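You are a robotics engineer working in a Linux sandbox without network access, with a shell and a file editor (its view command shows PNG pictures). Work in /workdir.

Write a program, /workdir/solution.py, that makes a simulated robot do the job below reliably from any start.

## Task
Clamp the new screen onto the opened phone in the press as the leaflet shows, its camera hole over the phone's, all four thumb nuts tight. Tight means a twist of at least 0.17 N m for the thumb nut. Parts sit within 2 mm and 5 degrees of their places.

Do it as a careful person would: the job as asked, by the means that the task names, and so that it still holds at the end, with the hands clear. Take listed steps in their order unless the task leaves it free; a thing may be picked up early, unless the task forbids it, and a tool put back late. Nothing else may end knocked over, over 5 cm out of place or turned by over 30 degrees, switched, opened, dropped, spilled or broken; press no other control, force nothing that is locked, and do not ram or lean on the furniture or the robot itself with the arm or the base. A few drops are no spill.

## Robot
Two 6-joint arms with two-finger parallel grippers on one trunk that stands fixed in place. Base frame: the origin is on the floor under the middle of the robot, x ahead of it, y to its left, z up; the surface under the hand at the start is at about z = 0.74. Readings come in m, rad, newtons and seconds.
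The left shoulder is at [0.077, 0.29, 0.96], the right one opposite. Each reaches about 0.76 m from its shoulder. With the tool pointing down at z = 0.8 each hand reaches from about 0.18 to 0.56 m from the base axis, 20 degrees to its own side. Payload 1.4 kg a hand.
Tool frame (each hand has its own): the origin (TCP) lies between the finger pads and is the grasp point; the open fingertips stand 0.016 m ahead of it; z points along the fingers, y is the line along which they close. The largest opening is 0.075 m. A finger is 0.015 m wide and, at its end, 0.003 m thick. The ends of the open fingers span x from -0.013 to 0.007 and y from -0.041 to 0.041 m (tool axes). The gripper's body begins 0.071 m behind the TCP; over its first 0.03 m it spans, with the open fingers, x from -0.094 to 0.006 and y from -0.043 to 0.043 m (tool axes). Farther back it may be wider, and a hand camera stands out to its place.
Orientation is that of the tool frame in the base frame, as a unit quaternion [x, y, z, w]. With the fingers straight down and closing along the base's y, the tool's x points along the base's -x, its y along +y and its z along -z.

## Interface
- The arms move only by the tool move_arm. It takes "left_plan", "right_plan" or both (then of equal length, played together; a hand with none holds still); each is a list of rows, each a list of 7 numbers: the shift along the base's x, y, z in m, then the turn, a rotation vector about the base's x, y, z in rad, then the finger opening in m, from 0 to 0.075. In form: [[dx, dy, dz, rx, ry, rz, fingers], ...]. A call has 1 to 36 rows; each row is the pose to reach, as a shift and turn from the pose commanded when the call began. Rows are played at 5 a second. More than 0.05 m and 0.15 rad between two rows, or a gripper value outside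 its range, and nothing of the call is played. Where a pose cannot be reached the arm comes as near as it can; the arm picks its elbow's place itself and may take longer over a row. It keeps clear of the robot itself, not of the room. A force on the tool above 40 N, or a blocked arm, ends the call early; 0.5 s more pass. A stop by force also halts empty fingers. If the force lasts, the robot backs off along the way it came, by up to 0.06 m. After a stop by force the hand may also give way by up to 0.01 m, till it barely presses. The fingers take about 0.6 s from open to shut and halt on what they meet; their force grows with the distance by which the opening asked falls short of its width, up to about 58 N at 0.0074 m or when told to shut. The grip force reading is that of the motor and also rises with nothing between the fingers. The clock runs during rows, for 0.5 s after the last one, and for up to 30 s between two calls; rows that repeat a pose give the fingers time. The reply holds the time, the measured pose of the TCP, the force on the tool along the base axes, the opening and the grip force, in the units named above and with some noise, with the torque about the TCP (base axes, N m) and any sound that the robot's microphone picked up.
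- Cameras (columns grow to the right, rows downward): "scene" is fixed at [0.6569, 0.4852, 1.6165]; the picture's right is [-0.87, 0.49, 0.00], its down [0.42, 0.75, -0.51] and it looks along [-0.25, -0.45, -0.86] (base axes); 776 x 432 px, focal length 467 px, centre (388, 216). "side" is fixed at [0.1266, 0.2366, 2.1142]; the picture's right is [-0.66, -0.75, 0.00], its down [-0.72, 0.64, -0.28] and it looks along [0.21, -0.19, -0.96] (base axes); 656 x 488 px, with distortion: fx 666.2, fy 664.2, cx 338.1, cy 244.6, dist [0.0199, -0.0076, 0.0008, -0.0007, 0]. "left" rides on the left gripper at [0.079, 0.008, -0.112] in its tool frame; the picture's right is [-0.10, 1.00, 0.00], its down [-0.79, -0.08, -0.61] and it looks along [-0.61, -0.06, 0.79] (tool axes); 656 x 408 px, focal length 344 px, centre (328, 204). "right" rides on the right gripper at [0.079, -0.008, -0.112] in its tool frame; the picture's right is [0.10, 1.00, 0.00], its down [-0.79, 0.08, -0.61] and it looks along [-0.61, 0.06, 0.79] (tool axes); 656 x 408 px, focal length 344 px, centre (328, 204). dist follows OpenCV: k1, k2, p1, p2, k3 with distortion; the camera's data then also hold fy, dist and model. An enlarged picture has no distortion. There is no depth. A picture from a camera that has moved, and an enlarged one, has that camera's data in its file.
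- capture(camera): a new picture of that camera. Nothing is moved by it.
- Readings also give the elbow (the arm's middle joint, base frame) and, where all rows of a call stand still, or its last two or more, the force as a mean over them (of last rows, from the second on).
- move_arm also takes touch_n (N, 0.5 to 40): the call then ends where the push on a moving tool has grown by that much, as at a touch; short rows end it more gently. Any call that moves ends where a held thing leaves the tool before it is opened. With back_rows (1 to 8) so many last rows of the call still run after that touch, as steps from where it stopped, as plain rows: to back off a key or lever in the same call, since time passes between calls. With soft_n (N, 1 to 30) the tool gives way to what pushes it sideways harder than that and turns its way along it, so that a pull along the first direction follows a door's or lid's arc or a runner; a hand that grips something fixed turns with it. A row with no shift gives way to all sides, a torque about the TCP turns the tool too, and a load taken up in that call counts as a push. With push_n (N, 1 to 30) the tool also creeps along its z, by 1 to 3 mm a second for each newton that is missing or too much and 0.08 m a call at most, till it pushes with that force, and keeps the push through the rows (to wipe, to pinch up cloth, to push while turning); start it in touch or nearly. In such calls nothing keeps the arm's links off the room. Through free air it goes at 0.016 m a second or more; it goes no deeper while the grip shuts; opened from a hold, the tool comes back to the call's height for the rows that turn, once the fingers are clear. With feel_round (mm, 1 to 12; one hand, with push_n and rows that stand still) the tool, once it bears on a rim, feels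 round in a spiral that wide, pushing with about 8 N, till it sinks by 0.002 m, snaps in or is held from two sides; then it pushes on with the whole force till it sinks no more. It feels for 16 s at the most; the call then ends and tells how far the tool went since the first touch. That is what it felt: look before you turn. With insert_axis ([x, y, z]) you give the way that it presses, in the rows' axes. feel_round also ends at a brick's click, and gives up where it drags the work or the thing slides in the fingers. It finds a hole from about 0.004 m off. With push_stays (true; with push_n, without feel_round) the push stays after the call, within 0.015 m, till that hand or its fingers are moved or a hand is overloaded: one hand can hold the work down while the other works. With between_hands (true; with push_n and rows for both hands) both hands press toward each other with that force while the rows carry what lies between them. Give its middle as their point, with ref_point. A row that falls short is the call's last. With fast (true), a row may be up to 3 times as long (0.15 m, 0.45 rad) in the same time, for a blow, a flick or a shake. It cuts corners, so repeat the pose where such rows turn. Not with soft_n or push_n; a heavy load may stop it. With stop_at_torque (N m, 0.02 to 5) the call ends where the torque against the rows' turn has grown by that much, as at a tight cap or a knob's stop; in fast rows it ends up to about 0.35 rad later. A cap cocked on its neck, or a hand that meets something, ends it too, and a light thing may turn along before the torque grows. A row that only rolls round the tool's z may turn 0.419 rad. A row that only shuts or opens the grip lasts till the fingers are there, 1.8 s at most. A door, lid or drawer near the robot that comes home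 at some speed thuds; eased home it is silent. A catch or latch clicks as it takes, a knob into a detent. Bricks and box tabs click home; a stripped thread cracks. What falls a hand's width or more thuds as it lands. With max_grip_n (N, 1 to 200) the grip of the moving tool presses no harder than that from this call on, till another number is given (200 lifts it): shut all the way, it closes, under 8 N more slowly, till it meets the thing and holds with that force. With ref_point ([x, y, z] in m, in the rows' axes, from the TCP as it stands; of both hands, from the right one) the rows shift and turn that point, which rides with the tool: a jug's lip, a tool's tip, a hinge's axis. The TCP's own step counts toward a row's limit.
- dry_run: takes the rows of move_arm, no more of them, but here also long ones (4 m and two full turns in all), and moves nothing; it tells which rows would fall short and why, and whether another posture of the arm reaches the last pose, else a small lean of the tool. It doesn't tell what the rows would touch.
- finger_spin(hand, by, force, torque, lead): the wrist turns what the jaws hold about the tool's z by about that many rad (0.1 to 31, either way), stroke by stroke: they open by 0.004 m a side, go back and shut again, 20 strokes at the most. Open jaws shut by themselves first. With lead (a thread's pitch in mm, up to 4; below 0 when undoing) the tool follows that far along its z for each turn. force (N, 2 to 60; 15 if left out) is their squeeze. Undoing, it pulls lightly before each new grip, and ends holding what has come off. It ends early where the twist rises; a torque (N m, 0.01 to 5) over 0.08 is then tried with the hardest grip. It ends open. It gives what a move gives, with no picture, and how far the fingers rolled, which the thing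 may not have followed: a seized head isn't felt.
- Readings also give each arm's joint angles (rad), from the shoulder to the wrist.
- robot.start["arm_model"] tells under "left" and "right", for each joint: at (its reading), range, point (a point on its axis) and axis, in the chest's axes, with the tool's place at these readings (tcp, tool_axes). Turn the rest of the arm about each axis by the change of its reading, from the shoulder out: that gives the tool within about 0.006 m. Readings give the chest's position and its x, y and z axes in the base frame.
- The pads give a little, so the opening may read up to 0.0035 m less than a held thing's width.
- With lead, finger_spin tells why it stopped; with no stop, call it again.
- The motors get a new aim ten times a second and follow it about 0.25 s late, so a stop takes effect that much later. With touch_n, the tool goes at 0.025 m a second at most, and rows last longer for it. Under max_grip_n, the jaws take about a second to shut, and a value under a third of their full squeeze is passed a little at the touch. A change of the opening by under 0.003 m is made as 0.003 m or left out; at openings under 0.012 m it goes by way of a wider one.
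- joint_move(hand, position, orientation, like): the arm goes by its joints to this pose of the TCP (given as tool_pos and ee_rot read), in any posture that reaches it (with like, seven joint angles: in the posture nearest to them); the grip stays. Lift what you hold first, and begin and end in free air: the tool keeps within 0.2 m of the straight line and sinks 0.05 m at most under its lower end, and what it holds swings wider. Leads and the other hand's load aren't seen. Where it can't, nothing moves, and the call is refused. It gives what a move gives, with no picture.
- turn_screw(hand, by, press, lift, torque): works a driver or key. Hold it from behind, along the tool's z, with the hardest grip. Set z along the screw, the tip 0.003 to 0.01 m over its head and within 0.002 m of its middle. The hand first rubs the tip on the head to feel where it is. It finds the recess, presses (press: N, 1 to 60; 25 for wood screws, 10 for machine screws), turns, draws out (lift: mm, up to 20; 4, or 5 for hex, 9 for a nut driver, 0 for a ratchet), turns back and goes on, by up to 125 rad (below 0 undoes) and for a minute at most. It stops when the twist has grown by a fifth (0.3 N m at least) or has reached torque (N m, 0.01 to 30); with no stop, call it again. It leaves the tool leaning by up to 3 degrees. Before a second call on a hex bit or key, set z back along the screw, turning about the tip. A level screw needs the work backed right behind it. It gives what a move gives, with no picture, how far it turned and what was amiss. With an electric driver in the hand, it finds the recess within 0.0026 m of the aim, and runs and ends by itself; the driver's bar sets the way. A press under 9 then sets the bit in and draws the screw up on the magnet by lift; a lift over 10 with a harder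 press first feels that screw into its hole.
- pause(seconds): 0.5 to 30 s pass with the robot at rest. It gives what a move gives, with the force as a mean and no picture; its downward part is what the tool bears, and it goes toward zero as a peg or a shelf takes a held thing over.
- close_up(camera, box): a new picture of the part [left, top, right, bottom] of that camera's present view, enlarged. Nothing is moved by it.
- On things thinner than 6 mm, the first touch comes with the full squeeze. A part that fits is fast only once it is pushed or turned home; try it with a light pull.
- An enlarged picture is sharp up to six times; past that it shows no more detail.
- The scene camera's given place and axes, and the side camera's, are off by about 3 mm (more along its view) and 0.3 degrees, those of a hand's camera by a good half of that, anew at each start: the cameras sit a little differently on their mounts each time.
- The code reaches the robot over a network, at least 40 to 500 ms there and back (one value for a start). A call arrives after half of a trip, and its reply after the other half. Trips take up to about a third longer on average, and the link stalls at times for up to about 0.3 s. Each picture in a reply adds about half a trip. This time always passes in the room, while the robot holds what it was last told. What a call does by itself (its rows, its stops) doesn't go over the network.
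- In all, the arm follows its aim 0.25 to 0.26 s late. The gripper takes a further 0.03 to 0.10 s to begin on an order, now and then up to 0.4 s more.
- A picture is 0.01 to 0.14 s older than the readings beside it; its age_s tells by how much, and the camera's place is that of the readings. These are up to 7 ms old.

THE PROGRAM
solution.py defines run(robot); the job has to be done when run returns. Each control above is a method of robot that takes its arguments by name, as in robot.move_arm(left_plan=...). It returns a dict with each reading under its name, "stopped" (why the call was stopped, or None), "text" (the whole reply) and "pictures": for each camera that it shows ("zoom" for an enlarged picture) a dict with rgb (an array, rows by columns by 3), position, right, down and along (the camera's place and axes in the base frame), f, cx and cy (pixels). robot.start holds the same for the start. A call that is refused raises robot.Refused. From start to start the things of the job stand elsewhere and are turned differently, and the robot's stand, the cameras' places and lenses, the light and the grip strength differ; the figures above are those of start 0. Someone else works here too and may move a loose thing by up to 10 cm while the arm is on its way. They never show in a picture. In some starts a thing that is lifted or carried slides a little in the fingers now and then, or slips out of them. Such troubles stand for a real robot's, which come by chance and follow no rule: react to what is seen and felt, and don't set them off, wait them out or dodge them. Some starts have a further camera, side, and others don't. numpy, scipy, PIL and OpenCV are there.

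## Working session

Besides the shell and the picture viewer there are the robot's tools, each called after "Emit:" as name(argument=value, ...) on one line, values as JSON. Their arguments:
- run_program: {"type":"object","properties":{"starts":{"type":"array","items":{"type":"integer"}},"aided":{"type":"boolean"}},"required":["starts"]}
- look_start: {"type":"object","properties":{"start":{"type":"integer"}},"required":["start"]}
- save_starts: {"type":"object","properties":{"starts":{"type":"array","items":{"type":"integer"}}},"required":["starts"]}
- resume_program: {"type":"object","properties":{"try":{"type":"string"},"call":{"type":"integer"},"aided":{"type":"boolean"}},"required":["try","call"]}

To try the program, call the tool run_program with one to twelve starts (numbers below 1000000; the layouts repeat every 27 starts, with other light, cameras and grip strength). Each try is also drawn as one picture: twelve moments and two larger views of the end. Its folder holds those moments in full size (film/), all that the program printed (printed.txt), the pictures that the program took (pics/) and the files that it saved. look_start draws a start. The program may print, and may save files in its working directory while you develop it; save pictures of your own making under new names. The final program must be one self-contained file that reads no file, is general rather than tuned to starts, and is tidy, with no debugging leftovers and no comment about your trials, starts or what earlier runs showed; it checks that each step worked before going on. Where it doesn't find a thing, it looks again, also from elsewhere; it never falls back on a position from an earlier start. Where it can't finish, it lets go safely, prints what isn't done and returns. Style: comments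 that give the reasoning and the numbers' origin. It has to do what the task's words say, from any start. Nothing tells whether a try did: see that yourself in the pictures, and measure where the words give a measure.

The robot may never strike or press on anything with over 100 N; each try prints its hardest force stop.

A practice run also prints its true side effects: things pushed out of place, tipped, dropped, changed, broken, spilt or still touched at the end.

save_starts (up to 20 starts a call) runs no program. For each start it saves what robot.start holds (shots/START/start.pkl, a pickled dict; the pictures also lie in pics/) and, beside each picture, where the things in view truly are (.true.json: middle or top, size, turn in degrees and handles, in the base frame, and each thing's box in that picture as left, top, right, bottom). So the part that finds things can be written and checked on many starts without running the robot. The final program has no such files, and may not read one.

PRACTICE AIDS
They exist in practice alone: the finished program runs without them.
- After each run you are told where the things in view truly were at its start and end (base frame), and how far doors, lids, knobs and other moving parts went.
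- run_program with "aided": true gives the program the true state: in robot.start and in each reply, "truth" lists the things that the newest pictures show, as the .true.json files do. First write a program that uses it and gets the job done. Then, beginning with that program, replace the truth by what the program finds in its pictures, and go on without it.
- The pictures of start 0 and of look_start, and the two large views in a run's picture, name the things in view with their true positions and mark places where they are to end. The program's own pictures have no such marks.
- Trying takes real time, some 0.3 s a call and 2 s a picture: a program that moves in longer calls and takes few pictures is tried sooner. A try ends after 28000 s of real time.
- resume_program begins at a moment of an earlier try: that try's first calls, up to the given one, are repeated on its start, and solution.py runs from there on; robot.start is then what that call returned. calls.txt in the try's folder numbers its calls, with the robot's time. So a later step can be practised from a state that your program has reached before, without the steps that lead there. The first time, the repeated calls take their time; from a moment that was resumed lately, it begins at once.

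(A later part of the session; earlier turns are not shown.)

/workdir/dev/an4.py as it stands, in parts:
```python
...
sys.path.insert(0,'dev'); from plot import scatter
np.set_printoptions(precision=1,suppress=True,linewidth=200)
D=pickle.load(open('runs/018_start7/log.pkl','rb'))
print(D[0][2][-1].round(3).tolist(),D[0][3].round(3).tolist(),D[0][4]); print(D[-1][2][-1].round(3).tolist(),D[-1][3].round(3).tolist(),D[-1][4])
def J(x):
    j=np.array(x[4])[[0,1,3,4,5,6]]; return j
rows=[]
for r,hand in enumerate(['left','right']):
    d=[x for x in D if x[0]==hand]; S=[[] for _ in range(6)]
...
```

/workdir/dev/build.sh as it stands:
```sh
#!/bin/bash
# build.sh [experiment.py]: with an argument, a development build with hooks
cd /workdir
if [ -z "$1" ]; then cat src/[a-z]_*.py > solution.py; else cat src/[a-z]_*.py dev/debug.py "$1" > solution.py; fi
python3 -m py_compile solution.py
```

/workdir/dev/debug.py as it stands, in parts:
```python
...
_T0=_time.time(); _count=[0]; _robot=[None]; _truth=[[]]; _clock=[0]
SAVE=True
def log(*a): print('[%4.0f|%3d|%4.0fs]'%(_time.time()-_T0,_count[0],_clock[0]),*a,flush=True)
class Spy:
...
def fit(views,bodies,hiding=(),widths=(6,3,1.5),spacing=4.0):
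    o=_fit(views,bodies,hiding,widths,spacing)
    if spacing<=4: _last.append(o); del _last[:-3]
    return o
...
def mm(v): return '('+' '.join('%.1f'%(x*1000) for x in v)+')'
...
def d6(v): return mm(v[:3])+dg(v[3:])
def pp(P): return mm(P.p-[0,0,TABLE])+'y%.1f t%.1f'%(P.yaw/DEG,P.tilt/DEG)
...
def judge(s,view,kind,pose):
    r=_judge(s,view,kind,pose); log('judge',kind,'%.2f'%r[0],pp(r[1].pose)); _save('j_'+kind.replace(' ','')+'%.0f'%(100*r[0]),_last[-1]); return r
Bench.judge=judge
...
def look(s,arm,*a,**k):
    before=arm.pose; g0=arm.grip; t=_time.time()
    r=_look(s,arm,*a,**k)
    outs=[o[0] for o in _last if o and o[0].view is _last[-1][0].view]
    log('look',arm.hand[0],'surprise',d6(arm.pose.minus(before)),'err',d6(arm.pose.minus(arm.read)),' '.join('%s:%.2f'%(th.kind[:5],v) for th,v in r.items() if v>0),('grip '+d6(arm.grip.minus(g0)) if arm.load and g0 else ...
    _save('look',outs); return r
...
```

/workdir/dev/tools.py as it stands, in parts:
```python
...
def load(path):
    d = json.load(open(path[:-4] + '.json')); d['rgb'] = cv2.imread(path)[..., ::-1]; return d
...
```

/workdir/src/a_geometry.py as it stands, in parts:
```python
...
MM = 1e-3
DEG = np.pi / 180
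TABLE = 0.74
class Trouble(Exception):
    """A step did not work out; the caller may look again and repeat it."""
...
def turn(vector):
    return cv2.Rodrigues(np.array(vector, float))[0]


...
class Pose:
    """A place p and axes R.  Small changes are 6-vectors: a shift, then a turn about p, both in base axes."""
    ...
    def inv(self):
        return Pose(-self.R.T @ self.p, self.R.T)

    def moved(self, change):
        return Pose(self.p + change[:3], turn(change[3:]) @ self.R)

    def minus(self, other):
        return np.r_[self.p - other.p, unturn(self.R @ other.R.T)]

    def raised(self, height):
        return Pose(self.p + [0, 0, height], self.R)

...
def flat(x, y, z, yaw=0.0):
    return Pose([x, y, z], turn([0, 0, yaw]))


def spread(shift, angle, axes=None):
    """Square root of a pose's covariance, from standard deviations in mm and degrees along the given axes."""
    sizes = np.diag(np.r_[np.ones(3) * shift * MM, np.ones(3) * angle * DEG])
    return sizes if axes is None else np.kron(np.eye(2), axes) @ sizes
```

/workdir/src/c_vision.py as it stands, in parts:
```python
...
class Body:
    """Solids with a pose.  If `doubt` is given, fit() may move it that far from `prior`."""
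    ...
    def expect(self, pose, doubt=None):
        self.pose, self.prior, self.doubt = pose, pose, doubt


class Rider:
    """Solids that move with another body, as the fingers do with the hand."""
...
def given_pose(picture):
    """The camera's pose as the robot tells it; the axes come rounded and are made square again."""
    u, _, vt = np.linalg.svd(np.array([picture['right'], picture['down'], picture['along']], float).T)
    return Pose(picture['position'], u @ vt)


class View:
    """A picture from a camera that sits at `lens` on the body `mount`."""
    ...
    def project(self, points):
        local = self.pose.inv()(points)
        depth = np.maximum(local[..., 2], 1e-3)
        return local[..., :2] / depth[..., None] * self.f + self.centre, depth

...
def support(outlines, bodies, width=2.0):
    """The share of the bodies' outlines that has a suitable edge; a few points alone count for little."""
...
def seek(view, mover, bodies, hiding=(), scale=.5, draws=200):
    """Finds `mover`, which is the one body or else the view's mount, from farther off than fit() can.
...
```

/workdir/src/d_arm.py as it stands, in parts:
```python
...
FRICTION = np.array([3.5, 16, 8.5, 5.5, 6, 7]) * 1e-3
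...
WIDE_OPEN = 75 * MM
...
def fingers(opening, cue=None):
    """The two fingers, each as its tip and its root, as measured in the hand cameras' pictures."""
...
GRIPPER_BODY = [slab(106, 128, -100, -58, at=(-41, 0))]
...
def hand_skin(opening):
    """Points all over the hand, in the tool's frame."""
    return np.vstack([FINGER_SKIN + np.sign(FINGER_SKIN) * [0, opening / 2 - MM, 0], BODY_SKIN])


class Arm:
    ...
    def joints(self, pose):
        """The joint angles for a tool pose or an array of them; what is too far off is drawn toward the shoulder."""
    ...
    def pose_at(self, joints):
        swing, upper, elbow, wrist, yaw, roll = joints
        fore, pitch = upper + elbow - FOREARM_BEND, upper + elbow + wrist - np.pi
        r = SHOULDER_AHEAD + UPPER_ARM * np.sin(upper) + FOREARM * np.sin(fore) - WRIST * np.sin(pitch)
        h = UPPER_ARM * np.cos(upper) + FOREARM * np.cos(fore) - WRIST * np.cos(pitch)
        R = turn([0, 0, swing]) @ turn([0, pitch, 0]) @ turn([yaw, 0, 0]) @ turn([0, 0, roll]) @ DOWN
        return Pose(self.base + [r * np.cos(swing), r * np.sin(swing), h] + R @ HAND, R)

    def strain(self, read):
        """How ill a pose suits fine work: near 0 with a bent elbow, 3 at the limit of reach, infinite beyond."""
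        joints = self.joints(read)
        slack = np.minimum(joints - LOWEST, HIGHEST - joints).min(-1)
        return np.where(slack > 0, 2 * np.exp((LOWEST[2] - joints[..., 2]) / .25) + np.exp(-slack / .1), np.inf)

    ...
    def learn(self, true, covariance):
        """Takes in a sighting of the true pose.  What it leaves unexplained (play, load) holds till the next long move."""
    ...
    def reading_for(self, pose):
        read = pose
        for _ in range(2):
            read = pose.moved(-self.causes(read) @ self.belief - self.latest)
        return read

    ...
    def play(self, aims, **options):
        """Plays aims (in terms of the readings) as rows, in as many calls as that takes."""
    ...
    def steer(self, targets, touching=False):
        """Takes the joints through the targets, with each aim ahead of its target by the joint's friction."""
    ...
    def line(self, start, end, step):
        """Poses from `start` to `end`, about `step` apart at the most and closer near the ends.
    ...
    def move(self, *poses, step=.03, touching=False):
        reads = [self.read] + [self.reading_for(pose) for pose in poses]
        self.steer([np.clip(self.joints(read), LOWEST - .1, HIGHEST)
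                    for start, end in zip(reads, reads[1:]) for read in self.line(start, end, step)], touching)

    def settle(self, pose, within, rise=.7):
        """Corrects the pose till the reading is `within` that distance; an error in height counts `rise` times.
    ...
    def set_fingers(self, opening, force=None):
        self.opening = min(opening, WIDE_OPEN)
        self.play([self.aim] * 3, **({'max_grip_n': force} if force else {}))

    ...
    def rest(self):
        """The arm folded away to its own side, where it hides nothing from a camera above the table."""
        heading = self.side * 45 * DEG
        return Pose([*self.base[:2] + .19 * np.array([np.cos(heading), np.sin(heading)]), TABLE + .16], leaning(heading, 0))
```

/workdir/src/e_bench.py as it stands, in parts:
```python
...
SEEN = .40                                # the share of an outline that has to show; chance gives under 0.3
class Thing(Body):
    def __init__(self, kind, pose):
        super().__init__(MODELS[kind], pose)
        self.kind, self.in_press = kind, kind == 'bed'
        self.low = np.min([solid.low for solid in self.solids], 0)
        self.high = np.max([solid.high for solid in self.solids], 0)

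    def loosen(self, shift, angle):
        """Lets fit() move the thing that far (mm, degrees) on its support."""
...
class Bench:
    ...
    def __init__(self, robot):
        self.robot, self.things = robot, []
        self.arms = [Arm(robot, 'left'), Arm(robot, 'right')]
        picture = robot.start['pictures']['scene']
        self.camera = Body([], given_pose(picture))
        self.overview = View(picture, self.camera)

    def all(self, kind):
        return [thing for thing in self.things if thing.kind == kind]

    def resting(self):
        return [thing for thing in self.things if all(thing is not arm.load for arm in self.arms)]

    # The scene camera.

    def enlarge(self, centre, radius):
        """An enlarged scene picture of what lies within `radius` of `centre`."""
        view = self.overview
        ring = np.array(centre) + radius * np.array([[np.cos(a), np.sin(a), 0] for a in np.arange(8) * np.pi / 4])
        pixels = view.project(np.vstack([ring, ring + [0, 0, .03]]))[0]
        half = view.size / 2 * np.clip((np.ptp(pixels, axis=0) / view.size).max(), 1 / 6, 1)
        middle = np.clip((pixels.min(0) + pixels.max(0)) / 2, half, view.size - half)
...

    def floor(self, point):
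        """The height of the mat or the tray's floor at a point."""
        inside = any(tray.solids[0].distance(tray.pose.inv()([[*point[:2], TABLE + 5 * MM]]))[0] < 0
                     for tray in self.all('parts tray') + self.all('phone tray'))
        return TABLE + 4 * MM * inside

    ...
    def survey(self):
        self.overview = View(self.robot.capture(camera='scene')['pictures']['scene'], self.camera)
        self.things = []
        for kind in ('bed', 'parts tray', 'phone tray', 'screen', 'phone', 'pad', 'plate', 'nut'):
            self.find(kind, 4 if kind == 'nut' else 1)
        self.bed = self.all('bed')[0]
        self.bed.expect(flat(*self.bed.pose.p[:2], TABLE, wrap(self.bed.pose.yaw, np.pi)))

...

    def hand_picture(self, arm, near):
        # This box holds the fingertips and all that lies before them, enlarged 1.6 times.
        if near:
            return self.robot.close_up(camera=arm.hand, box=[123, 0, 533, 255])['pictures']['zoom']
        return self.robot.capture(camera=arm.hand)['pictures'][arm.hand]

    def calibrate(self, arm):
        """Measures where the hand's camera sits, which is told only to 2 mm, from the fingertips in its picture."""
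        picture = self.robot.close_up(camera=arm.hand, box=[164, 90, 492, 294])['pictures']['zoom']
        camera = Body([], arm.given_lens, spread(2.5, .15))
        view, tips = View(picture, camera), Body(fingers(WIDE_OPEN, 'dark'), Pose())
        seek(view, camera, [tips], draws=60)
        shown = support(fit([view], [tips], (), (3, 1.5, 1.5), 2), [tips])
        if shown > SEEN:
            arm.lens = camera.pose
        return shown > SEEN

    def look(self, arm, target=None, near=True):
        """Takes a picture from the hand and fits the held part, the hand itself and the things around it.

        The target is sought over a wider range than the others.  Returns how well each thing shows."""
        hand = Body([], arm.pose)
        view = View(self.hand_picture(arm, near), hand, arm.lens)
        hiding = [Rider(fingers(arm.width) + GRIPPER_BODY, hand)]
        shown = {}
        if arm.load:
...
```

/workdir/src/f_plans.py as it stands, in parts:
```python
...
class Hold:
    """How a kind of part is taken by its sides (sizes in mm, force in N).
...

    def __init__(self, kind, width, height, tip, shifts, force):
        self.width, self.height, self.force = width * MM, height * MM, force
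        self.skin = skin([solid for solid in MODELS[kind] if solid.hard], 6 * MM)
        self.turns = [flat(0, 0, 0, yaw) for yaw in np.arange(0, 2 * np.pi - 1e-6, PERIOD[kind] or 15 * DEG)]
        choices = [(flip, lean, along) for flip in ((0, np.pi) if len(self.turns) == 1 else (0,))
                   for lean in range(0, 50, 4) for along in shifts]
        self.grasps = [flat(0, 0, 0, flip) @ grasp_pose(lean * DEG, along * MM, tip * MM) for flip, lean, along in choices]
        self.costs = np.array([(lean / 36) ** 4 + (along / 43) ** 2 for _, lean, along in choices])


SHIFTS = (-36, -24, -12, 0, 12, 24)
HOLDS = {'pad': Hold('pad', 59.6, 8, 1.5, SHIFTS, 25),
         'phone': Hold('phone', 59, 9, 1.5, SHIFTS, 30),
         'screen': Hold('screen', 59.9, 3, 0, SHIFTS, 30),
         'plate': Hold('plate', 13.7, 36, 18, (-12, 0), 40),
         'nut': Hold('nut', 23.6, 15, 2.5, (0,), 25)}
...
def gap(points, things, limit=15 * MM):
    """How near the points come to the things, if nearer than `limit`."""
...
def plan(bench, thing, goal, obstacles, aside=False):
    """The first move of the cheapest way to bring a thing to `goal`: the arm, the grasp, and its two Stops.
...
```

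```bash
cd /workdir; python3 - <<'E'
import re
s=open('src/e_bench.py').read()
old=s[s.index("    # The scene camera."):s.index("    def floor(")]
new='''    def zoom(self, camera, view, points, margin, most):
        """A new picture of the part of a camera's view that holds the points, enlarged `most` times at the most."""
        pixels = np.clip(view.project(points)[0], 0, view.size)
        half = view.size / 2 * np.clip(((np.ptp(pixels, axis=0) + 2 * margin) / view.size).max(), 1 / most, 1)
        middle = np.clip((pixels.min(0) + pixels.max(0)) / 2, half, view.size - half)
        box = [float(edge) for edge in (*(middle - half), *(middle + half))]
        return self.robot.close_up(camera=camera, box=box)['pictures']['zoom']

    # The scene camera.

    def enlarge(self, centre, radius):
        """An enlarged scene picture of what lies within `radius` of `centre`."""
        ring = np.array(centre) + radius * np.array([[np.cos(a), np.sin(a), 0] for a in np.arange(8) * np.pi / 4])
        return View(self.zoom('scene', self.overview, np.vstack([ring, ring + [0, 0, .03]]), 0, 6), self.camera)

'''
s=s.replace(old,new)
old=s[s.index("    def hand_picture("):s.index("    def calibrate(")]
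s=s.replace(old,'')
old=s[s.index("    def look("):]
new='''    def look(self, arm, target=None, focus=()):
        """Takes a picture from the hand and fits the held part, the hand itself and the things around it.

        The picture is enlarged on the things in `focus`.  The target is sought over a wider range than the
        others.  Returns how well each thing shows."""
        hand = Body([], arm.pose)
        if arm.load:
            arm.load.pose = hand.pose @ arm.grip
        if focus:
            whole = View(self.robot.start['pictures'][arm.hand], hand, arm.lens)
            points = np.vstack([thing.pose(solid.points) for thing in focus for solid in thing.solids])
            picture = self.zoom(arm.hand, whole, points, 45, 2)
        else:
            picture = self.robot.capture(camera=arm.hand)['pictures'][arm.hand]
        arm.read = given_pose(picture) @ arm.given_lens.inv()
        hand.pose = arm.pose
        view = View(picture, hand, arm.lens)
        scale = 200 / view.f                # searches run on pictures shrunk to a focal length of 200 px
        hiding, shown = [Rider(fingers(arm.width) + GRIPPER_BODY, hand)], {}
        if arm.load:
            # The fingers fix the part sideways; it can slide between them and pivot about their line.
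            arm.load.expect(hand.pose @ arm.grip, spread(np.array([2.5, .6, 2.5]), np.array([1, 3, 1]), hand.pose.R))
            seek(view, arm.load, [arm.load], hiding, scale, 100)
            shown[arm.load] = support(fit([view], [arm.load], hiding, (3, 1.5, 1.5)), [arm.load])
            arm.grip = hand.pose.inv() @ arm.load.pose
            hiding.append(Rider(arm.load.solids, hand, arm.grip))
        causes = arm.causes(arm.read)
        doubt = np.linalg.cholesky(causes @ arm.doubt @ causes.T + spread(1.5, .4) ** 2)
        hand.expect(hand.pose, doubt)
        things = [thing for thing in self.resting() if np.linalg.norm(thing.pose.p - hand.pose.p) < .40]
        for thing in things:
            thing.loosen(1.5, .7)
        seek(view, hand, things, hiding, scale)
        if target:
            hand.doubt = None
            target.loosen(4, 2.5)
            seek(view, target, [target], hiding + [thing for thing in things if thing is not target], scale, 100)
            hand.doubt = doubt
        outlines = fit([view], things, hiding, (4, 2, 1.5))
        shown.update({thing: support(outlines, [thing]) for thing in things})
        if max(shown[thing] for thing in things) > SEEN:
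            arm.learn(hand.pose, hand.covariance)
        for thing in things:
            if shown[thing] < SEEN:
                thing.pose = thing.prior
        if arm.load:
            arm.load.pose = hand.pose @ arm.grip
        return shown
'''
s=s.replace(old,new)
open('src/e_bench.py','w').write(s)
s=open('src/d_arm.py').read()
if not s.endswith('\n'): open('src/d_arm.py','a').write('\n')
s=open('src/f_plans.py').read()
if not s.endswith('\n'): open('src/f_plans.py','a').write('\n')
E
cat > src/g_job.py <<'E'


# -------------------------------------------------------------------------------------------------- handling

GUIDE_TOP, STUD_TOP = 33.8 * MM, 58 * MM
LEVELS = {'pad': 14 * MM, 'phone': 22 * MM, 'screen': 31 * MM, 'plate': 34 * MM}     # undersides, in the leaflet's order


class Handler(Bench):
    """Takes parts and puts them down."""

    def travel(self, arm, goal):
        """Goes up, across and down to `goal`, no higher than needed: a part that slips out should not fall far."""
        points, start, things = hand_skin(arm.opening), arm.pose, self.resting()
        if arm.load:
            points = np.vstack([points, arm.grip(HOLDS[arm.load.kind].skin)])
        for z in TABLE + np.arange(.02, .2, .012):
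            up, over = (pose.raised(max(z - pose.p[2], 0)) for pose in (start, goal))
            if all(pose(points)[:, 2].min() > TABLE + 15 * MM and gap(pose(points), things) > 14 * MM
                   for pose in [up] + arm.line(up, over, .015)):
                break
        if up.p[2] > start.p[2]:
            arm.move(up, step=.012)
        if np.linalg.norm(goal.p - start.p) > .1:
            arm.latest = np.zeros(6)
        arm.move(over)
        if over.p[2] > goal.p[2]:
            arm.move(goal, step=.012)

    def park(self, arm):
        if np.linalg.norm(arm.pose.p - arm.rest.p) > .05:
            self.travel(arm, arm.rest)

    def take_turn(self, arm):
        for other in self.arms:
            if other is not arm:
                self.park(other)

    def see(self, arm, thing, zoom=True):
        """Looks from the hand, and makes sure that the thing and the held part show where they are expected."""
        wanted = [thing] + [arm.load] * bool(arm.load)
        shown = self.look(arm, None if thing.in_press else thing, wanted if zoom else ())
        for thing in wanted:
            if shown.get(thing, 0) < SEEN:
                raise Trouble(f'the {arm.hand} camera does not show the {thing.kind} where it was')

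    def vantage(self, tool):
        """Back along the fingers from a tool pose: safe even if the hand is 20 mm off, and with a wide view."""
        pose = tool @ Pose([.015, 0, -.11])
        return pose.raised(max(TABLE + .12 - pose.p[2], 0))

    def pick(self, arm, thing, grasp, stop):
        hold = HOLDS[thing.kind]
        thing.pose, thing.in_press = stop.pose, False
        self.take_turn(arm)
        arm.opening = min(stop.opening, WIDE_OPEN)
        self.travel(arm, self.vantage(thing.pose @ grasp))
        self.see(arm, thing, zoom=False)
        self.travel(arm, (thing.pose @ grasp).raised(hold.height + .02))
        self.see(arm, thing)
        for height in (hold.height + 4 * MM, 3 * MM):
            arm.move((thing.pose @ grasp).raised(height), step=.006)
            arm.settle((thing.pose @ grasp).raised(height), 1.2 * MM)
            self.see(arm, thing)
        arm.move((thing.pose @ grasp).raised(-hold.press), step=.002, touching=True)
        log('  at grasp', d6(arm.pose.minus(thing.pose @ grasp)), arm.force)
        arm.set_fingers(0, hold.force)
        log('  closed', mm([arm.width]), d6(arm.pose.minus(thing.pose @ grasp)), arm.force)
        if not -4.5 * MM < arm.width - hold.width < 1.5 * MM:
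            raise Trouble(f'the fingers did not close on the {thing.kind}')
        arm.load, arm.grip = thing, grasp.inv()
        arm.move(arm.pose.raised(.02), step=.005)
        if self.look(arm, focus=[thing])[thing] < SEEN:
            raise Trouble(f'the {thing.kind} does not show in the fingers')

    def release(self, arm, opening):
        thing = arm.load
        thing.pose = arm.pose @ arm.grip
        arm.set_fingers(opening)
        arm.load = None
        arm.move(arm.pose.raised(.025), step=.006)

    def put_down(self, arm, stop):
        thing = arm.load
        self.travel(arm, stop.pose.raised(.02) @ arm.grip.inv())
        self.look(arm)
        arm.move(stop.pose.raised(-1.5 * MM) @ arm.grip.inv(), step=.004, touching=True)
        self.release(arm, stop.opening)
        thing.pose = flat(*thing.pose.p[:2], TABLE, thing.pose.yaw)

    def hover(self, arm, pose, within):
        """Brings the held part to a pose over the press, by sight."""
        for _ in range(3):
            arm.move(pose @ arm.grip.inv(), step=.006)
            arm.settle(pose @ arm.grip.inv(), within)
            self.see(arm, self.bed)
            log('  hover miss', d6(arm.load.pose.minus(pose)))
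            if np.linalg.norm(arm.load.pose.minus(pose) * [1, 1, .7, .03, .06, .06]) < 1.3 * within:
                break

    def insert(self, arm, stop):
        """Lays a flat part between the guides, which leave it less room than the arm can hit.

        So it goes in with one corner first and is slid against the guides, which then line it up."""
        bed, side, level = self.bed.pose, arm.side, stop.pose.p[2] - TABLE
        corner = bed @ Pose([-63 * MM, side * 30 * MM, level])

        def tilted(ahead, inward, height, pitch, roll):
            shift = np.array([ahead * MM, -side * inward * MM, GUIDE_TOP - level + height * MM])
            return corner @ Pose(shift, turn([-side * roll * DEG, -pitch * DEG, 0])) @ corner.inv() @ stop.pose

        self.travel(arm, tilted(3, 3, 32, 3, 5) @ arm.grip.inv())
        self.see(arm, self.bed)
        self.hover(arm, tilted(3, 3, 4, 3, 5), 1.2 * MM)
        path = [(3, 3, -3.5, 3, 5), (-1.5, 3, -3.5, 3, 5), (-1.5, 3, -3.5, 0, 5), (-1, -1.5, -3.5, 0, 5), (-.5, -1.5, -3.5, 0, 0)]
        for pose in [tilted(*way) for way in path] + [stop.pose.raised(-1.5 * MM)]:
            arm.move(pose @ arm.grip.inv(), step=.003, touching=True)
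            grip, latest = arm.grip, arm.latest
            self.see(arm, self.bed)
            log('  step: miss', d6(arm.load.pose.minus(pose)), 'from goal', d6(arm.load.pose.minus(stop.pose)), arm.force)
        thing = arm.load
        self.release(arm, stop.opening)
        thing.pose = stop.pose
        self.see(arm, thing)
        log('  placed', d6(thing.pose.minus(stop.pose)))

    def bring(self, thing, goal, aside=False):
        while True:
            others = [other for other in self.things if other is not thing]
            arm, grasp, start, end, final = plan(self, thing, goal, others, aside)
            log('plan', thing.kind, describe((arm, grasp, start, end, final)))
            self.pick(arm, thing, grasp, start)
            if final:
                return self.insert(arm, end)
            self.put_down(arm, end)
            if aside:
                return

    def prepare(self):
        for arm in self.arms:
            self.park(arm)
        self.survey()
        for arm in self.arms:
            self.calibrate(arm)
            self.take_turn(arm)
            hold = HOLDS['pad']
            over = self.bed.pose.raised(.045)
            grasp = min(zip(hold.grasps, hold.costs), key=lambda way: way[1] + arm.strain(over @ way[0]))[0]
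            self.travel(arm, self.vantage(over @ grasp))
            self.see(arm, self.bed, zoom=False)
            self.travel(arm, over.raised(.03) @ grasp)
            self.see(arm, self.bed)
E
python3 - <<'E'
s=open('/workdir/src/f_plans.py').read()
s=s.replace("def __init__(self, kind, width, height, tip, shifts, force):\n        self.width, self.height, self.force = width * MM, height * MM, force","def __init__(self, kind, width, height, tip, shifts, force, press=0):\n        self.width, self.height, self.force, self.press = width * MM, height * MM, force, press * MM")
s=s.replace("Hold('screen', 59.9, 3, 0, SHIFTS, 30)","Hold('screen', 59.9, 3, 0, SHIFTS, 30, 1.5)")
open('/workdir/src/f_plans.py','w').write(s)
s=open('/workdir/dev/debug.py').read()
s=s.replace("before=arm.pose; g0=arm.grip; t=_time.time()","before=arm.pose; r0=arm.read; g0=arm.grip; t=_time.time()")
s=s.replace("log('look',arm.hand[0],'surprise'","log('look',arm.hand[0],'rd',mm(arm.read.p-r0.p),'surp'")
s+='''
np.set_printoptions(precision=1,suppress=True,linewidth=200)
def describe(r):
    arm,g,a,b,final=r; t=a.pose@g
    lean=np.arccos(-g.R[2,2]); al=(g.p[0]+10*MM*g.R[0,2])*np.sign(-g.R[0,0])
    return '%s lean %2.0f along %3.0f hd %4.0f c %.1f o%2.0f -> (%.2f %.2f %4.0f) c %.1f o%2.0f'%(arm.hand[0],lean/DEG,al/MM,np.arctan2(-t.R[0,1],t.R[1,1])/DEG,a.cost,a.opening/MM,*b.pose.p[:2],b.pose.yaw/DEG,b.cost,b.opening/MM)
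'''
open('/workdir/dev/debug.py','w').write(s)
E
cat > dev/x3.py <<'E'
def run(robot):
    B=Handler(Spy(robot))
    try:
        B.prepare()
        B.bring(B.all('pad')[0],B.bed.pose.raised(LEVELS['pad']))
    except Trouble as e: log('TROUBLE',e)
E
dev/build.sh dev/x3.py
```

```text
(no output)
```

Emit:
run_program(starts=[0], aided=true)

```text
start 0: the program ran to its end; ended at 87 s after 63 calls; force stops 0; side effects: none; picture: runs/024_start0/film.png
truly, at the start (base frame, m): red press pad middle [0.515, -0.192, 0.748], turned -95.0 degrees; gold opened phone middle [0.535, 0.25, 0.748], turned -84.0 degrees; white-rimmed screen middle [0.53, 0.26, 0.754], turned -175.0 degrees; clear press plate middle [0.525, -0.085, 0.762], turned -95.0 degrees; thumb nut middle [0.426, -0.033, 0.751], turned -95.0 degrees; thumb nut middle [0.421, -0.085, 0.751], turned -95.0 degrees; thumb nut middle [0.416, -0.137, 0.751], turned -95.0 degrees; thumb nut middle [0.411, -0.188, 0.751], turned -95.0 degrees; screen press bed middle [0.51, 0.09, 0.769], turned -90.0 degrees; blue parts tray middle [0.53, 0.296, 0.745], turned -84.0 degrees; blue parts tray middle [0.497, -0.118, 0.745], turned -95.0 degrees
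truly, at the end (base frame, m): red press pad middle [0.51, 0.09, 0.758], turned -90.0 degrees; gold opened phone middle [0.535, 0.25, 0.748], turned -84.0 degrees; white-rimmed screen middle [0.53, 0.26, 0.754], turned -175.0 degrees; clear press plate middle [0.525, -0.085, 0.762], turned -95.0 degrees; thumb nut middle [0.426, -0.033, 0.751], turned -95.0 degrees; thumb nut middle [0.421, -0.085, 0.751], turned -95.0 degrees; thumb nut middle [0.416, -0.137, 0.751], turned -95.0 degrees; thumb nut middle [0.411, -0.188, 0.751], turned -95.0 degrees; screen press bed middle [0.51, 0.09, 0.769], turned -90.0 degrees; blue parts tray middle [0.497, -0.118, 0.745], turned -95.0 degrees; blue parts tray middle [0.53, 0.296, 0.745], turned -84.0 degrees; screen press leaflet middle [0.777, 0.136, 0.873], turned -94.0 degrees
0.0) err (5.6 -12.3 -13.0)(-4.4 1.4 2.2) pad:0.81 bed:0.77 parts:0.48 phone:0.65 scree:0.93 phone:0.79 plate:0.71 grip (0.0 0.0 0.0)(-0.1 0.1 0.0) 1.3s
[  84| 48|  67s]   hover miss (0.4 -0.0 0.3)(-0.0 0.1 0.0)
[  87| 50|  70s] look r rd (0.5 0.3 0.6) surp (0.9 -0.2 1.6)(-0.1 -0.1 -0.0) err (6.0 -12.8 -12.1)(-4.4 1.4 2.2) pad:0.81 bed:0.77 parts:0.46 phone:0.63 scree:0.92 phone:0.74 plate:0.62 grip (-0.0 -0.0 0.0)(0.1 -0.0 -0.0) 1.2s
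[  87| 50|  70s]   step: miss (0.4 0.1 2.0)(0.1 -0.0 -0.0) from goal (3.2 2.9 24.2)(5.1 -3.0 -0.0) [0.5 0.3 0.3]
[  91| 52|  71s] look r rd (0.1 0.1 0.7) surp (0.1 -0.2 -0.9)(-0.0 -0.0 0.0) err (6.1 -13.2 -13.6)(-4.5 1.5 2.2) pad:0.78 bed:0.78 parts:0.46 phone:0.64 scree:0.93 phone:0.74 plate:0.61 grip (-0.0 -0.0 -0.0)(0.1 0.1 -0.0) 1.4s
[  91| 52|  71s]   step: miss (2.6 0.6 0.7)(0.1 -0.2 -0.2) from goal (1.0 3.4 22.9)(5.1 -3.2 -0.2) [ 2.3  2.4 -0.7]
[  94| 54|  74s] look r rd (0.7 0.3 0.6) surp (-1.3 2.6 2.4)(0.1 -0.1 0.3) err (3.8 -10.8 -11.6)(-4.3 1.4 2.5) pad:0.79 bed:0.77 parts:0.48 phone:0.65 scree:0.92 phone:0.76 plate:0.67 grip (0.0 0.0 -0.0)(-0.0 0.0 0.0) 1.3s
[  94| 54|  74s]   step: miss (-2.2 3.0 2.5)(0.2 -0.6 0.2) from goal (-3.7 5.9 21.4)(5.2 -0.6 0.2) [-2.  -1.6 -0.3]
[  97| 56|  76s] look r rd (0.4 -0.1 1.0) surp (-0.1 0.6 0.1)(0.0 0.0 -0.1) err (3.3 -10.1 -12.5)(-4.2 1.5 2.5) pad:0.78 bed:0.77 parts:0.49 phone:0.64 scree:0.93 phone:0.78 plate:0.67 grip (0.1 -0.0 -0.0)(0.1 0.2 0.0) 1.2s
[  97| 56|  76s]   step: miss (-3.0 7.3 2.1)(0.6 -0.0 0.5) from goal (-4.0 5.7 21.0)(5.6 0.0 0.5) [0.1 1.8 0.6]
[ 103| 58|  79s] look r rd (0.6 -0.2 1.1) surp (3.5 -3.0 1.6)(0.1 0.1 -0.2) err (6.0 -12.8 -11.3)(-4.2 1.6 2.3) pad:0.78 bed:0.80 parts:0.48 phone:0.64 scree:0.91 phone:0.74 plate:0.67 grip (0.1 0.1 0.0)(-0.1 0.2 -0.0) 1.8s
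[ 103| 58|  79s]   step: miss (3.2 0.0 1.8)(0.9 0.5 -0.0) from goal (2.7 -1.5 18.1)(0.9 0.5 -0.0) [-1.6 -1.5 -1.4]
[ 109| 60|  82s] look r rd (0.6 0.1 0.9) surp (0.9 -0.5 2.1)(-0.1 -0.2 -0.0) err (6.4 -13.6 -10.2)(-4.3 1.6 2.2) pad:0.61 bed:0.79 parts:0.46 phone:0.64 scree:0.91 phone:0.69 plate:0.62 grip (-0.3 -0.0 0.2)(0.1 -3.4 0.0) 1.4s
[ 109| 60|  82s]   step: miss (3.8 -0.4 14.4)(0.1 -4.3 -0.4) from goal (3.8 -0.4 12.9)(0.1 -4.3 -0.4) [-3.2 -1.6  3. ]
[ 114| 63|  86s] look r rd (0.3 0.2 1.1) surp (-0.7 0.5 -1.7)(-0.0 0.1 0.2) err (5.4 -13.2 -12.8)(-4.4 1.7 2.3) bed:0.72 parts:0.34 phone:0.60 scree:0.89 phone:0.71 pad:0.80 plate:0.14  1.3s
[ 114| 63|  86s]   placed (-0.6 -0.4 0.2)(0.1 -0.1 0.1)
```

```bash
cd /workdir; grep -v judge runs/024_start0/printed.txt | cut -c1-220 | head -32; ls runs/024_start0 | tr '\n' ' '
```

```text
[  25| 15|   6s] calibrate left True (-1.5 0.6 -1.0)(-0.1 -0.0 0.1)
[  29| 17|  19s] look l rd (0.5 0.2 -0.3) surp (2.7 -0.6 -0.9)(-0.1 -0.5 0.8) err (2.2 -0.8 -0.6)(-0.1 -0.6 0.9) bed:0.68 parts:0.64 phone:0.67 scree:0.91 phone:0.85 pad:0.66 plate:0.83  1.8s
[  32| 19|  21s] look l rd (0.4 0.1 0.1) surp (-0.5 -1.4 0.1)(0.3 -0.0 -0.1) err (1.4 -2.4 -0.6)(0.2 -0.6 0.8) bed:0.71 parts:0.59 phone:0.61 scree:0.84 phone:0.32 plate:0.80  1.1s
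[  33| 20|  21s] calibrate right True (-1.7 -0.5 0.4)(-0.0 -0.0 0.0)
[  43| 23|  33s] look r rd (0.1 0.1 1.0) surp (6.4 -12.3 -8.7)(-4.3 1.2 2.4) err (6.3 -12.4 -9.7)(-4.3 1.2 2.4) bed:0.73 parts:0.66 phone:0.64 scree:0.90 phone:0.85 pad:0.59 plate:0.83  2.0s
[  45| 25|  36s] look r rd (0.2 -0.1 -0.4) surp (-2.5 1.4 -1.4)(-0.2 0.5 0.3) err (3.6 -10.6 -10.5)(-4.1 1.4 2.6) bed:0.68 parts:0.52 phone:0.67 scree:0.93 phone:0.81 plate:0.82  1.2s
[  46| 25|  36s] plan pad r lean 36 along   0 hd   -5 c 0.0 o72 -> (0.51 0.09    0) c 0.5 o72
[  49| 27|  40s] look r rd (0.2 -0.2 0.7) surp (-1.9 4.8 -0.4)(0.6 1.0 0.7) err (2.5 -5.2 -7.5)(-2.9 2.2 2.6) bed:0.60 parts:0.71 pad:0.86 plate:0.85 nut:0.45  1.5s
[  52| 29|  42s] look r rd (0.2 -0.2 0.8) surp (-0.2 1.4 0.8)(0.4 0.3 0.0) err (2.5 -4.7 -7.3)(-2.5 2.4 2.6) parts:0.73 pad:0.88 plate:0.75  1.1s
[  56| 33|  46s] look r rd (0.1 -0.2 0.8) surp (-0.4 -0.2 -0.3)(-0.2 0.1 0.1) err (2.0 -4.6 -8.2)(-2.5 2.5 2.7) parts:0.70 pad:0.86 plate:0.68  1.1s
[  59| 35|  48s] look r rd (0.7 -0.5 0.9) surp (1.1 -0.7 2.1)(-0.1 -0.1 -0.1) err (2.5 -4.9 -7.0)(-2.5 2.5 2.6) parts:0.68 pad:0.84 plate:0.57  1.3s
[  61| 36|  50s]   at grasp (0.8 -0.3 4.8)(-0.0 -0.4 -0.1) [-2.2  0.6  3.5]
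[  63| 37|  52s]   closed (57.4) (0.0 -0.8 -1.5)(-0.1 0.0 -0.1) [0.1 0.  0.5]
[  67| 39|  54s] look r rd (0.2 0.1 1.0) surp (-0.3 0.1 -0.1)(-0.1 0.0 -0.0) err (1.9 -4.9 -8.1)(-2.6 2.6 2.6) pad:0.81 parts:0.68 plate:0.70 grip (-1.4 0.1 1.9)(-0.2 -0.4 0.2) 1.1s
[  77| 43|  62s] look r rd (0.6 -0.1 1.0) surp (2.0 -2.6 -1.4)(-0.3 -0.2 -0.2) err (6.0 -12.6 -12.4)(-4.4 1.4 2.2) pad:0.81 bed:0.73 parts:0.42 phone:0.61 scree:0.92 phone:0.79 plate:0.81 grip (0.0 0.1 0.0)(0.1 0.0 -0.0)
[  84| 48|  67s] look r rd (0.3 0.1 0.4) surp (-0.0 0.3 -0.1)(-0.2 0.0 -0.0) err (5.6 -12.3 -13.0)(-4.4 1.4 2.2) pad:0.81 bed:0.77 parts:0.48 phone:0.65 scree:0.93 phone:0.79 plate:0.71 grip (0.0 0.0 0.0)(-0.1 0.1 0.0) 1
[  84| 48|  67s]   hover miss (0.4 -0.0 0.3)(-0.0 0.1 0.0)
[  87| 50|  70s] look r rd (0.5 0.3 0.6) surp (0.9 -0.2 1.6)(-0.1 -0.1 -0.0) err (6.0 -12.8 -12.1)(-4.4 1.4 2.2) pad:0.81 bed:0.77 parts:0.46 phone:0.63 scree:0.92 phone:0.74 plate:0.62 grip (-0.0 -0.0 0.0)(0.1 -0.0 -0.0
[  87| 50|  70s]   step: miss (0.4 0.1 2.0)(0.1 -0.0 -0.0) from goal (3.2 2.9 24.2)(5.1 -3.0 -0.0) [0.5 0.3 0.3]
[  91| 52|  71s] look r rd (0.1 0.1 0.7) surp (0.1 -0.2 -0.9)(-0.0 -0.0 0.0) err (6.1 -13.2 -13.6)(-4.5 1.5 2.2) pad:0.78 bed:0.78 parts:0.46 phone:0.64 scree:0.93 phone:0.74 plate:0.61 grip (-0.0 -0.0 -0.0)(0.1 0.1 -0.0
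[  91| 52|  71s]   step: miss (2.6 0.6 0.7)(0.1 -0.2 -0.2) from goal (1.0 3.4 22.9)(5.1 -3.2 -0.2) [ 2.3  2.4 -0.7]
[  94| 54|  74s] look r rd (0.7 0.3 0.6) surp (-1.3 2.6 2.4)(0.1 -0.1 0.3) err (3.8 -10.8 -11.6)(-4.3 1.4 2.5) pad:0.79 bed:0.77 parts:0.48 phone:0.65 scree:0.92 phone:0.76 plate:0.67 grip (0.0 0.0 -0.0)(-0.0 0.0 0.0) 1.
[  94| 54|  74s]   step: miss (-2.2 3.0 2.5)(0.2 -0.6 0.2) from goal (-3.7 5.9 21.4)(5.2 -0.6 0.2) [-2.  -1.6 -0.3]
[  97| 56|  76s] look r rd (0.4 -0.1 1.0) surp (-0.1 0.6 0.1)(0.0 0.0 -0.1) err (3.3 -10.1 -12.5)(-4.2 1.5 2.5) pad:0.78 bed:0.77 parts:0.49 phone:0.64 scree:0.93 phone:0.78 plate:0.67 grip (0.1 -0.0 -0.0)(0.1 0.2 0.0) 1
[  97| 56|  76s]   step: miss (-3.0 7.3 2.1)(0.6 -0.0 0.5) from goal (-4.0 5.7 21.0)(5.6 0.0 0.5) [0.1 1.8 0.6]
[ 103| 58|  79s] look r rd (0.6 -0.2 1.1) surp (3.5 -3.0 1.6)(0.1 0.1 -0.2) err (6.0 -12.8 -11.3)(-4.2 1.6 2.3) pad:0.78 bed:0.80 parts:0.48 phone:0.64 scree:0.91 phone:0.74 plate:0.67 grip (0.1 0.1 0.0)(-0.1 0.2 -0.0) 1
[ 103| 58|  79s]   step: miss (3.2 0.0 1.8)(0.9 0.5 -0.0) from goal (2.7 -1.5 18.1)(0.9 0.5 -0.0) [-1.6 -1.5 -1.4]
[ 109| 60|  82s] look r rd (0.6 0.1 0.9) surp (0.9 -0.5 2.1)(-0.1 -0.2 -0.0) err (6.4 -13.6 -10.2)(-4.3 1.6 2.2) pad:0.61 bed:0.79 parts:0.46 phone:0.64 scree:0.91 phone:0.69 plate:0.62 grip (-0.3 -0.0 0.2)(0.1 -3.4 0.0)
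[ 109| 60|  82s]   step: miss (3.8 -0.4 14.4)(0.1 -4.3 -0.4) from goal (3.8 -0.4 12.9)(0.1 -4.3 -0.4) [-3.2 -1.6  3. ]
[ 114| 63|  86s] look r rd (0.3 0.2 1.1) surp (-0.7 0.5 -1.7)(-0.0 0.1 0.2) err (5.4 -13.2 -12.8)(-4.4 1.7 2.3) bed:0.72 parts:0.34 phone:0.60 scree:0.89 phone:0.71 pad:0.80 plate:0.14  1.3s
[ 114| 63|  86s]   placed (-0.6 -0.4 0.2)(0.1 -0.1 0.1)
calls.txt film film.png pics printed.txt solution.py v004_j_bed59.jpg v005_j_partstray31.jpg v005_j_partstray47.jpg v006_j_phonetray41.jpg v006_j_phonetray44.jpg v007_j_screen76.jpg v007_j_screen91.jpg v008_j_phone39.jpg v008_j_phone61.jpg v009_j_pad86.jpg v010_j_plate64.jpg v011_j_nut73.jpg v012_j_nut74.jpg v013_j_nut71.jpg v014_j_nut67.jpg v015_cal.jpg v017_look.jpg v019_look.jpg v020_cal.jpg v023_look.jpg v025_look.jpg v027_look.jpg v029_look.jpg v033_look.jpg v035_look.jpg v039_look.jpg v043_look.jpg v048_look.jpg v050_look.jpg v052_look.jpg v054_look.jpg v056_look.jpg v058_look.jpg v060_look.jpg v063_look.jpg 
```

```bash
cd /workdir; sed -n 33,40p runs/024_start0/calls.txt | cut -c1-420; python3 - <<'E'
import pickle
s=pickle.load(open('shots/0/start.pkl','rb'))
print({k:v for k,v in s['pictures']['right'].items() if k!='rgb'})
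print({k:v for k,v in s.items() if k.startswith('right')})
print(s['arm_model']['right'])
E
cat dev/x2.py
```

```text
33 46.7 s close_up
34 48.2 s move_arm
35 48.4 s close_up
36 50.4 s move_arm
37 52.5 s move_arm
38 54.5 s move_arm
39 54.7 s close_up
40 57.4 s move_arm
{'position': array([ 0.182 , -0.4681,  1.1151]), 'right': array([-0.0948,  0.9954, -0.0173]), 'down': array([0.7867, 0.0854, 0.6115]), 'along': array([ 0.6101,  0.0444, -0.7911]), 'f': 343.8, 'cx': 328.0, 'cy': 204.0, 'age_s': 0.045}
{'right_tool_pos': [0.2617, -0.4628, 1.0016], 'right_ee_rot': [0.001, 1.0, -0.008, 0.001], 'right_ft_force': [0.7, 0.3, -1.0], 'right_ft_torque': [-0.05, 0.02, -0.04], 'right_gripper_width': 0.0751, 'right_grip_force': 0.1, 'right_joint angles': [-0.578, 0.079, 0.0, 1.658, 1.395, 1.583, -0.576], 'right_elbow': [0.094, -0.322, 1.2231]}
{'at': [-0.5784, 0.07924, 0.0, 1.65806, 1.39469, 1.58371, -0.57631], 'range': [[-2.58309, 3.01942], [-1.53589, 2.05949], [0.0, 0.0], [0.03491, 3.05433], [-1.53589, 1.53589], [0.03491, 3.10669], [-2.05949, 2.05949]], 'point': [[0.06, -0.3, -0.0409], [0.0768, -0.3109, 0.0], [0.0768, -0.3109, 0.0], [0.0942, -0.3223, 0.2632], [0.3049, -0.4598, 0.2818], [0.3386, -0.4818, 0.2081], [0.3055, -0.4608, 0.1725]], 'axis': [[0.0, 0.0, 1.0], [0.5466, 0.8374, 0.0], [0.0, 0.0, 0.0], [0.5466, 0.8374, 0.0], [0.5466, 0.8374, 0.0], [-0.8373, 0.5466, -0.0097], [0.0011, -0.016, -0.9999]], 'slides': [False, False, False, False, False, False, False], 'tcp': [0.2617, -0.4628, 0.0414], 'tool_axes': [[-1.0, 0.0021, -0.0011], [0.0021, 0.9999, -0.016], [0.0011, -0.016, -0.9999]]}
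import pickle
def run(robot):
    R=Spy(robot); data=[]
    np.set_printoptions(precision=1,suppress=True,linewidth=200,formatter={'float':lambda x:'%4.1f'%x})
    hand='left'; arm=Arm(R,hand); rng=np.random.default_rng(0)
    b=np.array([3.5,16,8.5,5.5,6,7])*1e-3
    bias=np.zeros(6)
    for name,p,lean in [('mid',(.47,.05,.80),22),('extended',(.52,0,.80),24),('far',(.575,0,.80),32)]:
        G=Pose(p,leaning(0,lean*DEG)); arm.go(G); print(name,arm.joints(G.p,G.R).round(2).tolist())
        for variant in (1,2):
          for g in range(4):
            goal=G.moved(np.r_[rng.normal(size=3)*.003,0,0,rng.normal()*.01]); out=[]
            for it in range(8):
                q=arm.joints(arm.read.p,arm.read.R); lag=arm.joints(arm.aim.p,arm.aim.R)-q
                bias=np.clip(bias,lag-b,lag+b)
                if variant==1: e=arm.joints(goal.p,goal.R)-q
                else:
                    J=np.array([arm.pose_at(q+1e-5*k).minus(arm.pose_at(q))/1e-5 for k in np.eye(6)]).T
                    W=np.array([1,1,.7,.06,.06,.1]); Jw=J*W[:,None]
                    e=np.linalg.solve(Jw.T@Jw+np.diag([.03,.06,.06,.02,.01,.01])**2,Jw.T@(W*goal.minus(arm.read)))
                arm.play([arm.pose_at(q+e+bias+b*np.tanh(e/.0015))])
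                d=arm.read.minus(goal); out.append(d)
            out=np.array(out)
            print(variant,'xy',np.hypot(out[:,0],out[:,1])*1e3,'z',out[:,2]*1e3,'yaw',out[-3:,5]/DEG,'tilt',np.hypot(out[-3:,3],out[-3:,4])/DEG)
```

View /workdir/runs/024_start0/v054_look.jpg

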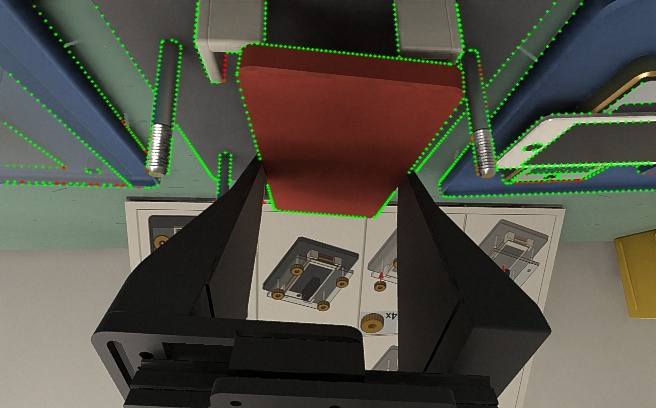

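```bash
cd /workdir; python3 - <<'E'
s=open('src/e_bench.py').read()
s=s.replace("        arm.read = given_pose(picture) @ arm.given_lens.inv()\n        hand.pose = arm.pose\n","")
open('src/e_bench.py','w').write(s)
s=open('dev/debug.py').read()
s=s.replace("'rd',mm(arm.read.p-r0.p),","")
s=s.replace("    log('look',arm.hand[0],","    if LOOKLOG[0]: log('look',arm.hand[0],").replace("SAVE=True","SAVE=True; LOOKLOG=[True]")
s=s.replace("log('judge',kind,'%.2f'%r[0],pp(r[1].pose)); ","(r[0]<.5 and 'tray' not in kind) and log('judge',kind,'%.2f'%r[0],pp(r[1].pose)); ")
open('dev/debug.py','w').write(s)
E
cat > dev/x4.py <<'E'
import pickle
def run(robot):
    global SAVE
    SAVE=False; LOOKLOG[0]=False
    B=Handler(Spy(robot)); B.prepare(); data=[]
    for arm in B.arms[::-1]:
        B.take_turn(arm); hold=HOLDS['pad']; over=B.bed.pose.raised(.055)
        grasp=min(zip(hold.grasps, hold.costs), key=lambda way: way[1] + arm.strain(over @ way[0]))[0]
        G=over@grasp; B.travel(arm,G); B.look(arm); rng=np.random.default_rng(1); R0=arm.reading_for(G)
        for k in range(40):
            goal=R0.moved(np.r_[rng.normal(size=3)*.004,rng.normal(size=3)*.02]) if k%2==0 else arm.read.moved(np.r_[rng.normal(size=3)*.0015,rng.normal(size=3)*.003])
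            q0=arm.joints(arm.read)
            arm.steer([arm.joints(p) for p in arm.line(arm.read,goal,.003)],touching=True)
            aim=arm.aim; r1=arm.read; f1=np.r_[arm.force,arm.torque]
            B.look(arm); t1=arm.pose
            arm.play([arm.aim]*4); r2=arm.read; f2=np.r_[arm.force,arm.torque]
            if k%4==0: B.look(arm)
            data.append(dict(hand=arm.hand,goal=(goal.p,goal.R),aim=(aim.p,aim.R),r1=(r1.p,r1.R),r2=(r2.p,r2.R),t1=(t1.p,t1.R),t2=(arm.pose.p,arm.pose.R),f1=f1,f2=f2,q0=q0,base=arm.base))
            arm.aim=arm.pose_at(arm.joints(r2)+np.clip(arm.joints(aim)-arm.joints(r2),-FRICTION,FRICTION)); data[-1]['aim2']=(arm.aim.p,arm.aim.R)
    pickle.dump(data,open('x4.pkl','wb'))
E
dev/build.sh dev/x4.py
```

```text
(no output)
```

Emit:
run_program(starts=[0,7], aided=true)

```text
start 0: the program ran to its end; ended at 346 s after 290 calls; force stops 0; side effects: none; picture: runs/025_start0/film.png
truly, at the start (base frame, m): red press pad middle [0.515, -0.192, 0.748], turned -95.0 degrees; gold opened phone middle [0.535, 0.25, 0.748], turned -84.0 degrees; white-rimmed screen middle [0.53, 0.26, 0.754], turned -175.0 degrees; clear press plate middle [0.525, -0.085, 0.762], turned -95.0 degrees; thumb nut middle [0.426, -0.033, 0.751], turned -95.0 degrees; thumb nut middle [0.421, -0.085, 0.751], turned -95.0 degrees; thumb nut middle [0.416, -0.137, 0.751], turned -95.0 degrees; thumb nut middle [0.411, -0.188, 0.751], turned -95.0 degrees; screen press bed middle [0.51, 0.09, 0.769], turned -90.0 degrees; blue parts tray middle [0.53, 0.296, 0.745], turned -84.0 degrees; blue parts tray middle [0.497, -0.118, 0.745], turned -95.0 degrees
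truly, at the end (base frame, m): red press pad middle [0.515, -0.192, 0.748], turned -95.0 degrees; gold opened phone middle [0.535, 0.25, 0.748], turned -84.0 degrees; white-rimmed screen middle [0.53, 0.26, 0.754], turned -175.0 degrees; clear press plate middle [0.525, -0.085, 0.762], turned -95.0 degrees; thumb nut middle [0.426, -0.033, 0.751], turned -95.0 degrees; thumb nut middle [0.421, -0.085, 0.751], turned -95.0 degrees; thumb nut middle [0.416, -0.137, 0.751], turned -95.0 degrees; thumb nut middle [0.411, -0.188, 0.751], turned -95.0 degrees; screen press bed middle [0.51, 0.09, 0.769], turned -90.0 degrees; blue parts tray middle [0.497, -0.118, 0.745], turned -95.0 degrees; blue parts tray middle [0.53, 0.296, 0.745], turned -84.0 degrees; screen press leaflet middle [0.777, 0.136, 0.873], turned -94.0 degrees
[  14|  8|   6s] judge phone 0.39 (537.1 248.4 3.2)y-173.9 t0.2
[  20| 15|   6s] calibrate left True (-1.5 0.6 -1.0)(-0.1 -0.0 0.1)
[  27| 20|  21s] calibrate right True (-1.7 -0.5 0.4)(-0.0 -0.0 0.0)

start 7: the program ran to its end; ended at 293 s after 290 calls; force stops 0; side effects: none; picture: runs/025_start7/film.png
truly, at the start (base frame, m): red press pad middle [0.514, -0.283, 0.748], turned -93.0 degrees; gold opened phone middle [0.52, 0.166, 0.748], turned -85.0 degrees; white-rimmed screen middle [0.474, 0.178, 0.754], turned -130.0 degrees; clear press plate middle [0.52, -0.175, 0.762], turned -93.0 degrees; thumb nut middle [0.418, -0.128, 0.751], turned -93.0 degrees; thumb nut middle [0.416, -0.18, 0.751], turned -93.0 degrees; thumb nut middle [0.413, -0.231, 0.751], turned -93.0 degrees; thumb nut middle [0.41, -0.283, 0.751], turned -93.0 degrees; blue parts tray middle [0.493, -0.21, 0.745], turned -93.0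 degrees; screen press bed middle [0.51, -0.01, 0.769], turned -90.0 degrees; blue parts tray middle [0.516, 0.212, 0.745], turned -85.0 degrees
truly, at the end (base frame, m): red press pad middle [0.514, -0.283, 0.748], turned -93.0 degrees; gold opened phone middle [0.52, 0.166, 0.748], turned -85.0 degrees; white-rimmed screen middle [0.474, 0.178, 0.754], turned -130.0 degrees; clear press plate middle [0.52, -0.175, 0.762], turned -93.0 degrees; thumb nut middle [0.418, -0.128, 0.751], turned -93.0 degrees; thumb nut middle [0.416, -0.18, 0.751], turned -93.0 degrees; thumb nut middle [0.413, -0.231, 0.751], turned -93.0 degrees; thumb nut middle [0.41, -0.283, 0.751], turned -93.0 degrees; screen press bed middle [0.51, -0.01, 0.769], turned -90.0 degrees; blue parts tray middle [0.493, -0.21, 0.745], turned -93.0 degrees; blue parts tray middle [0.516, 0.212, 0.745], turned -85.0 degrees; screen press leaflet middle [0.772, -0.054, 0.873], turned -92.0 degrees
[  20| 15|   7s] calibrate left True (1.5 0.7 -4.9)(0.1 -0.0 -0.0)
[  27| 20|  19s] calibrate right True (-1.3 1.4 2.1)(0.0 0.0 -0.0)
```

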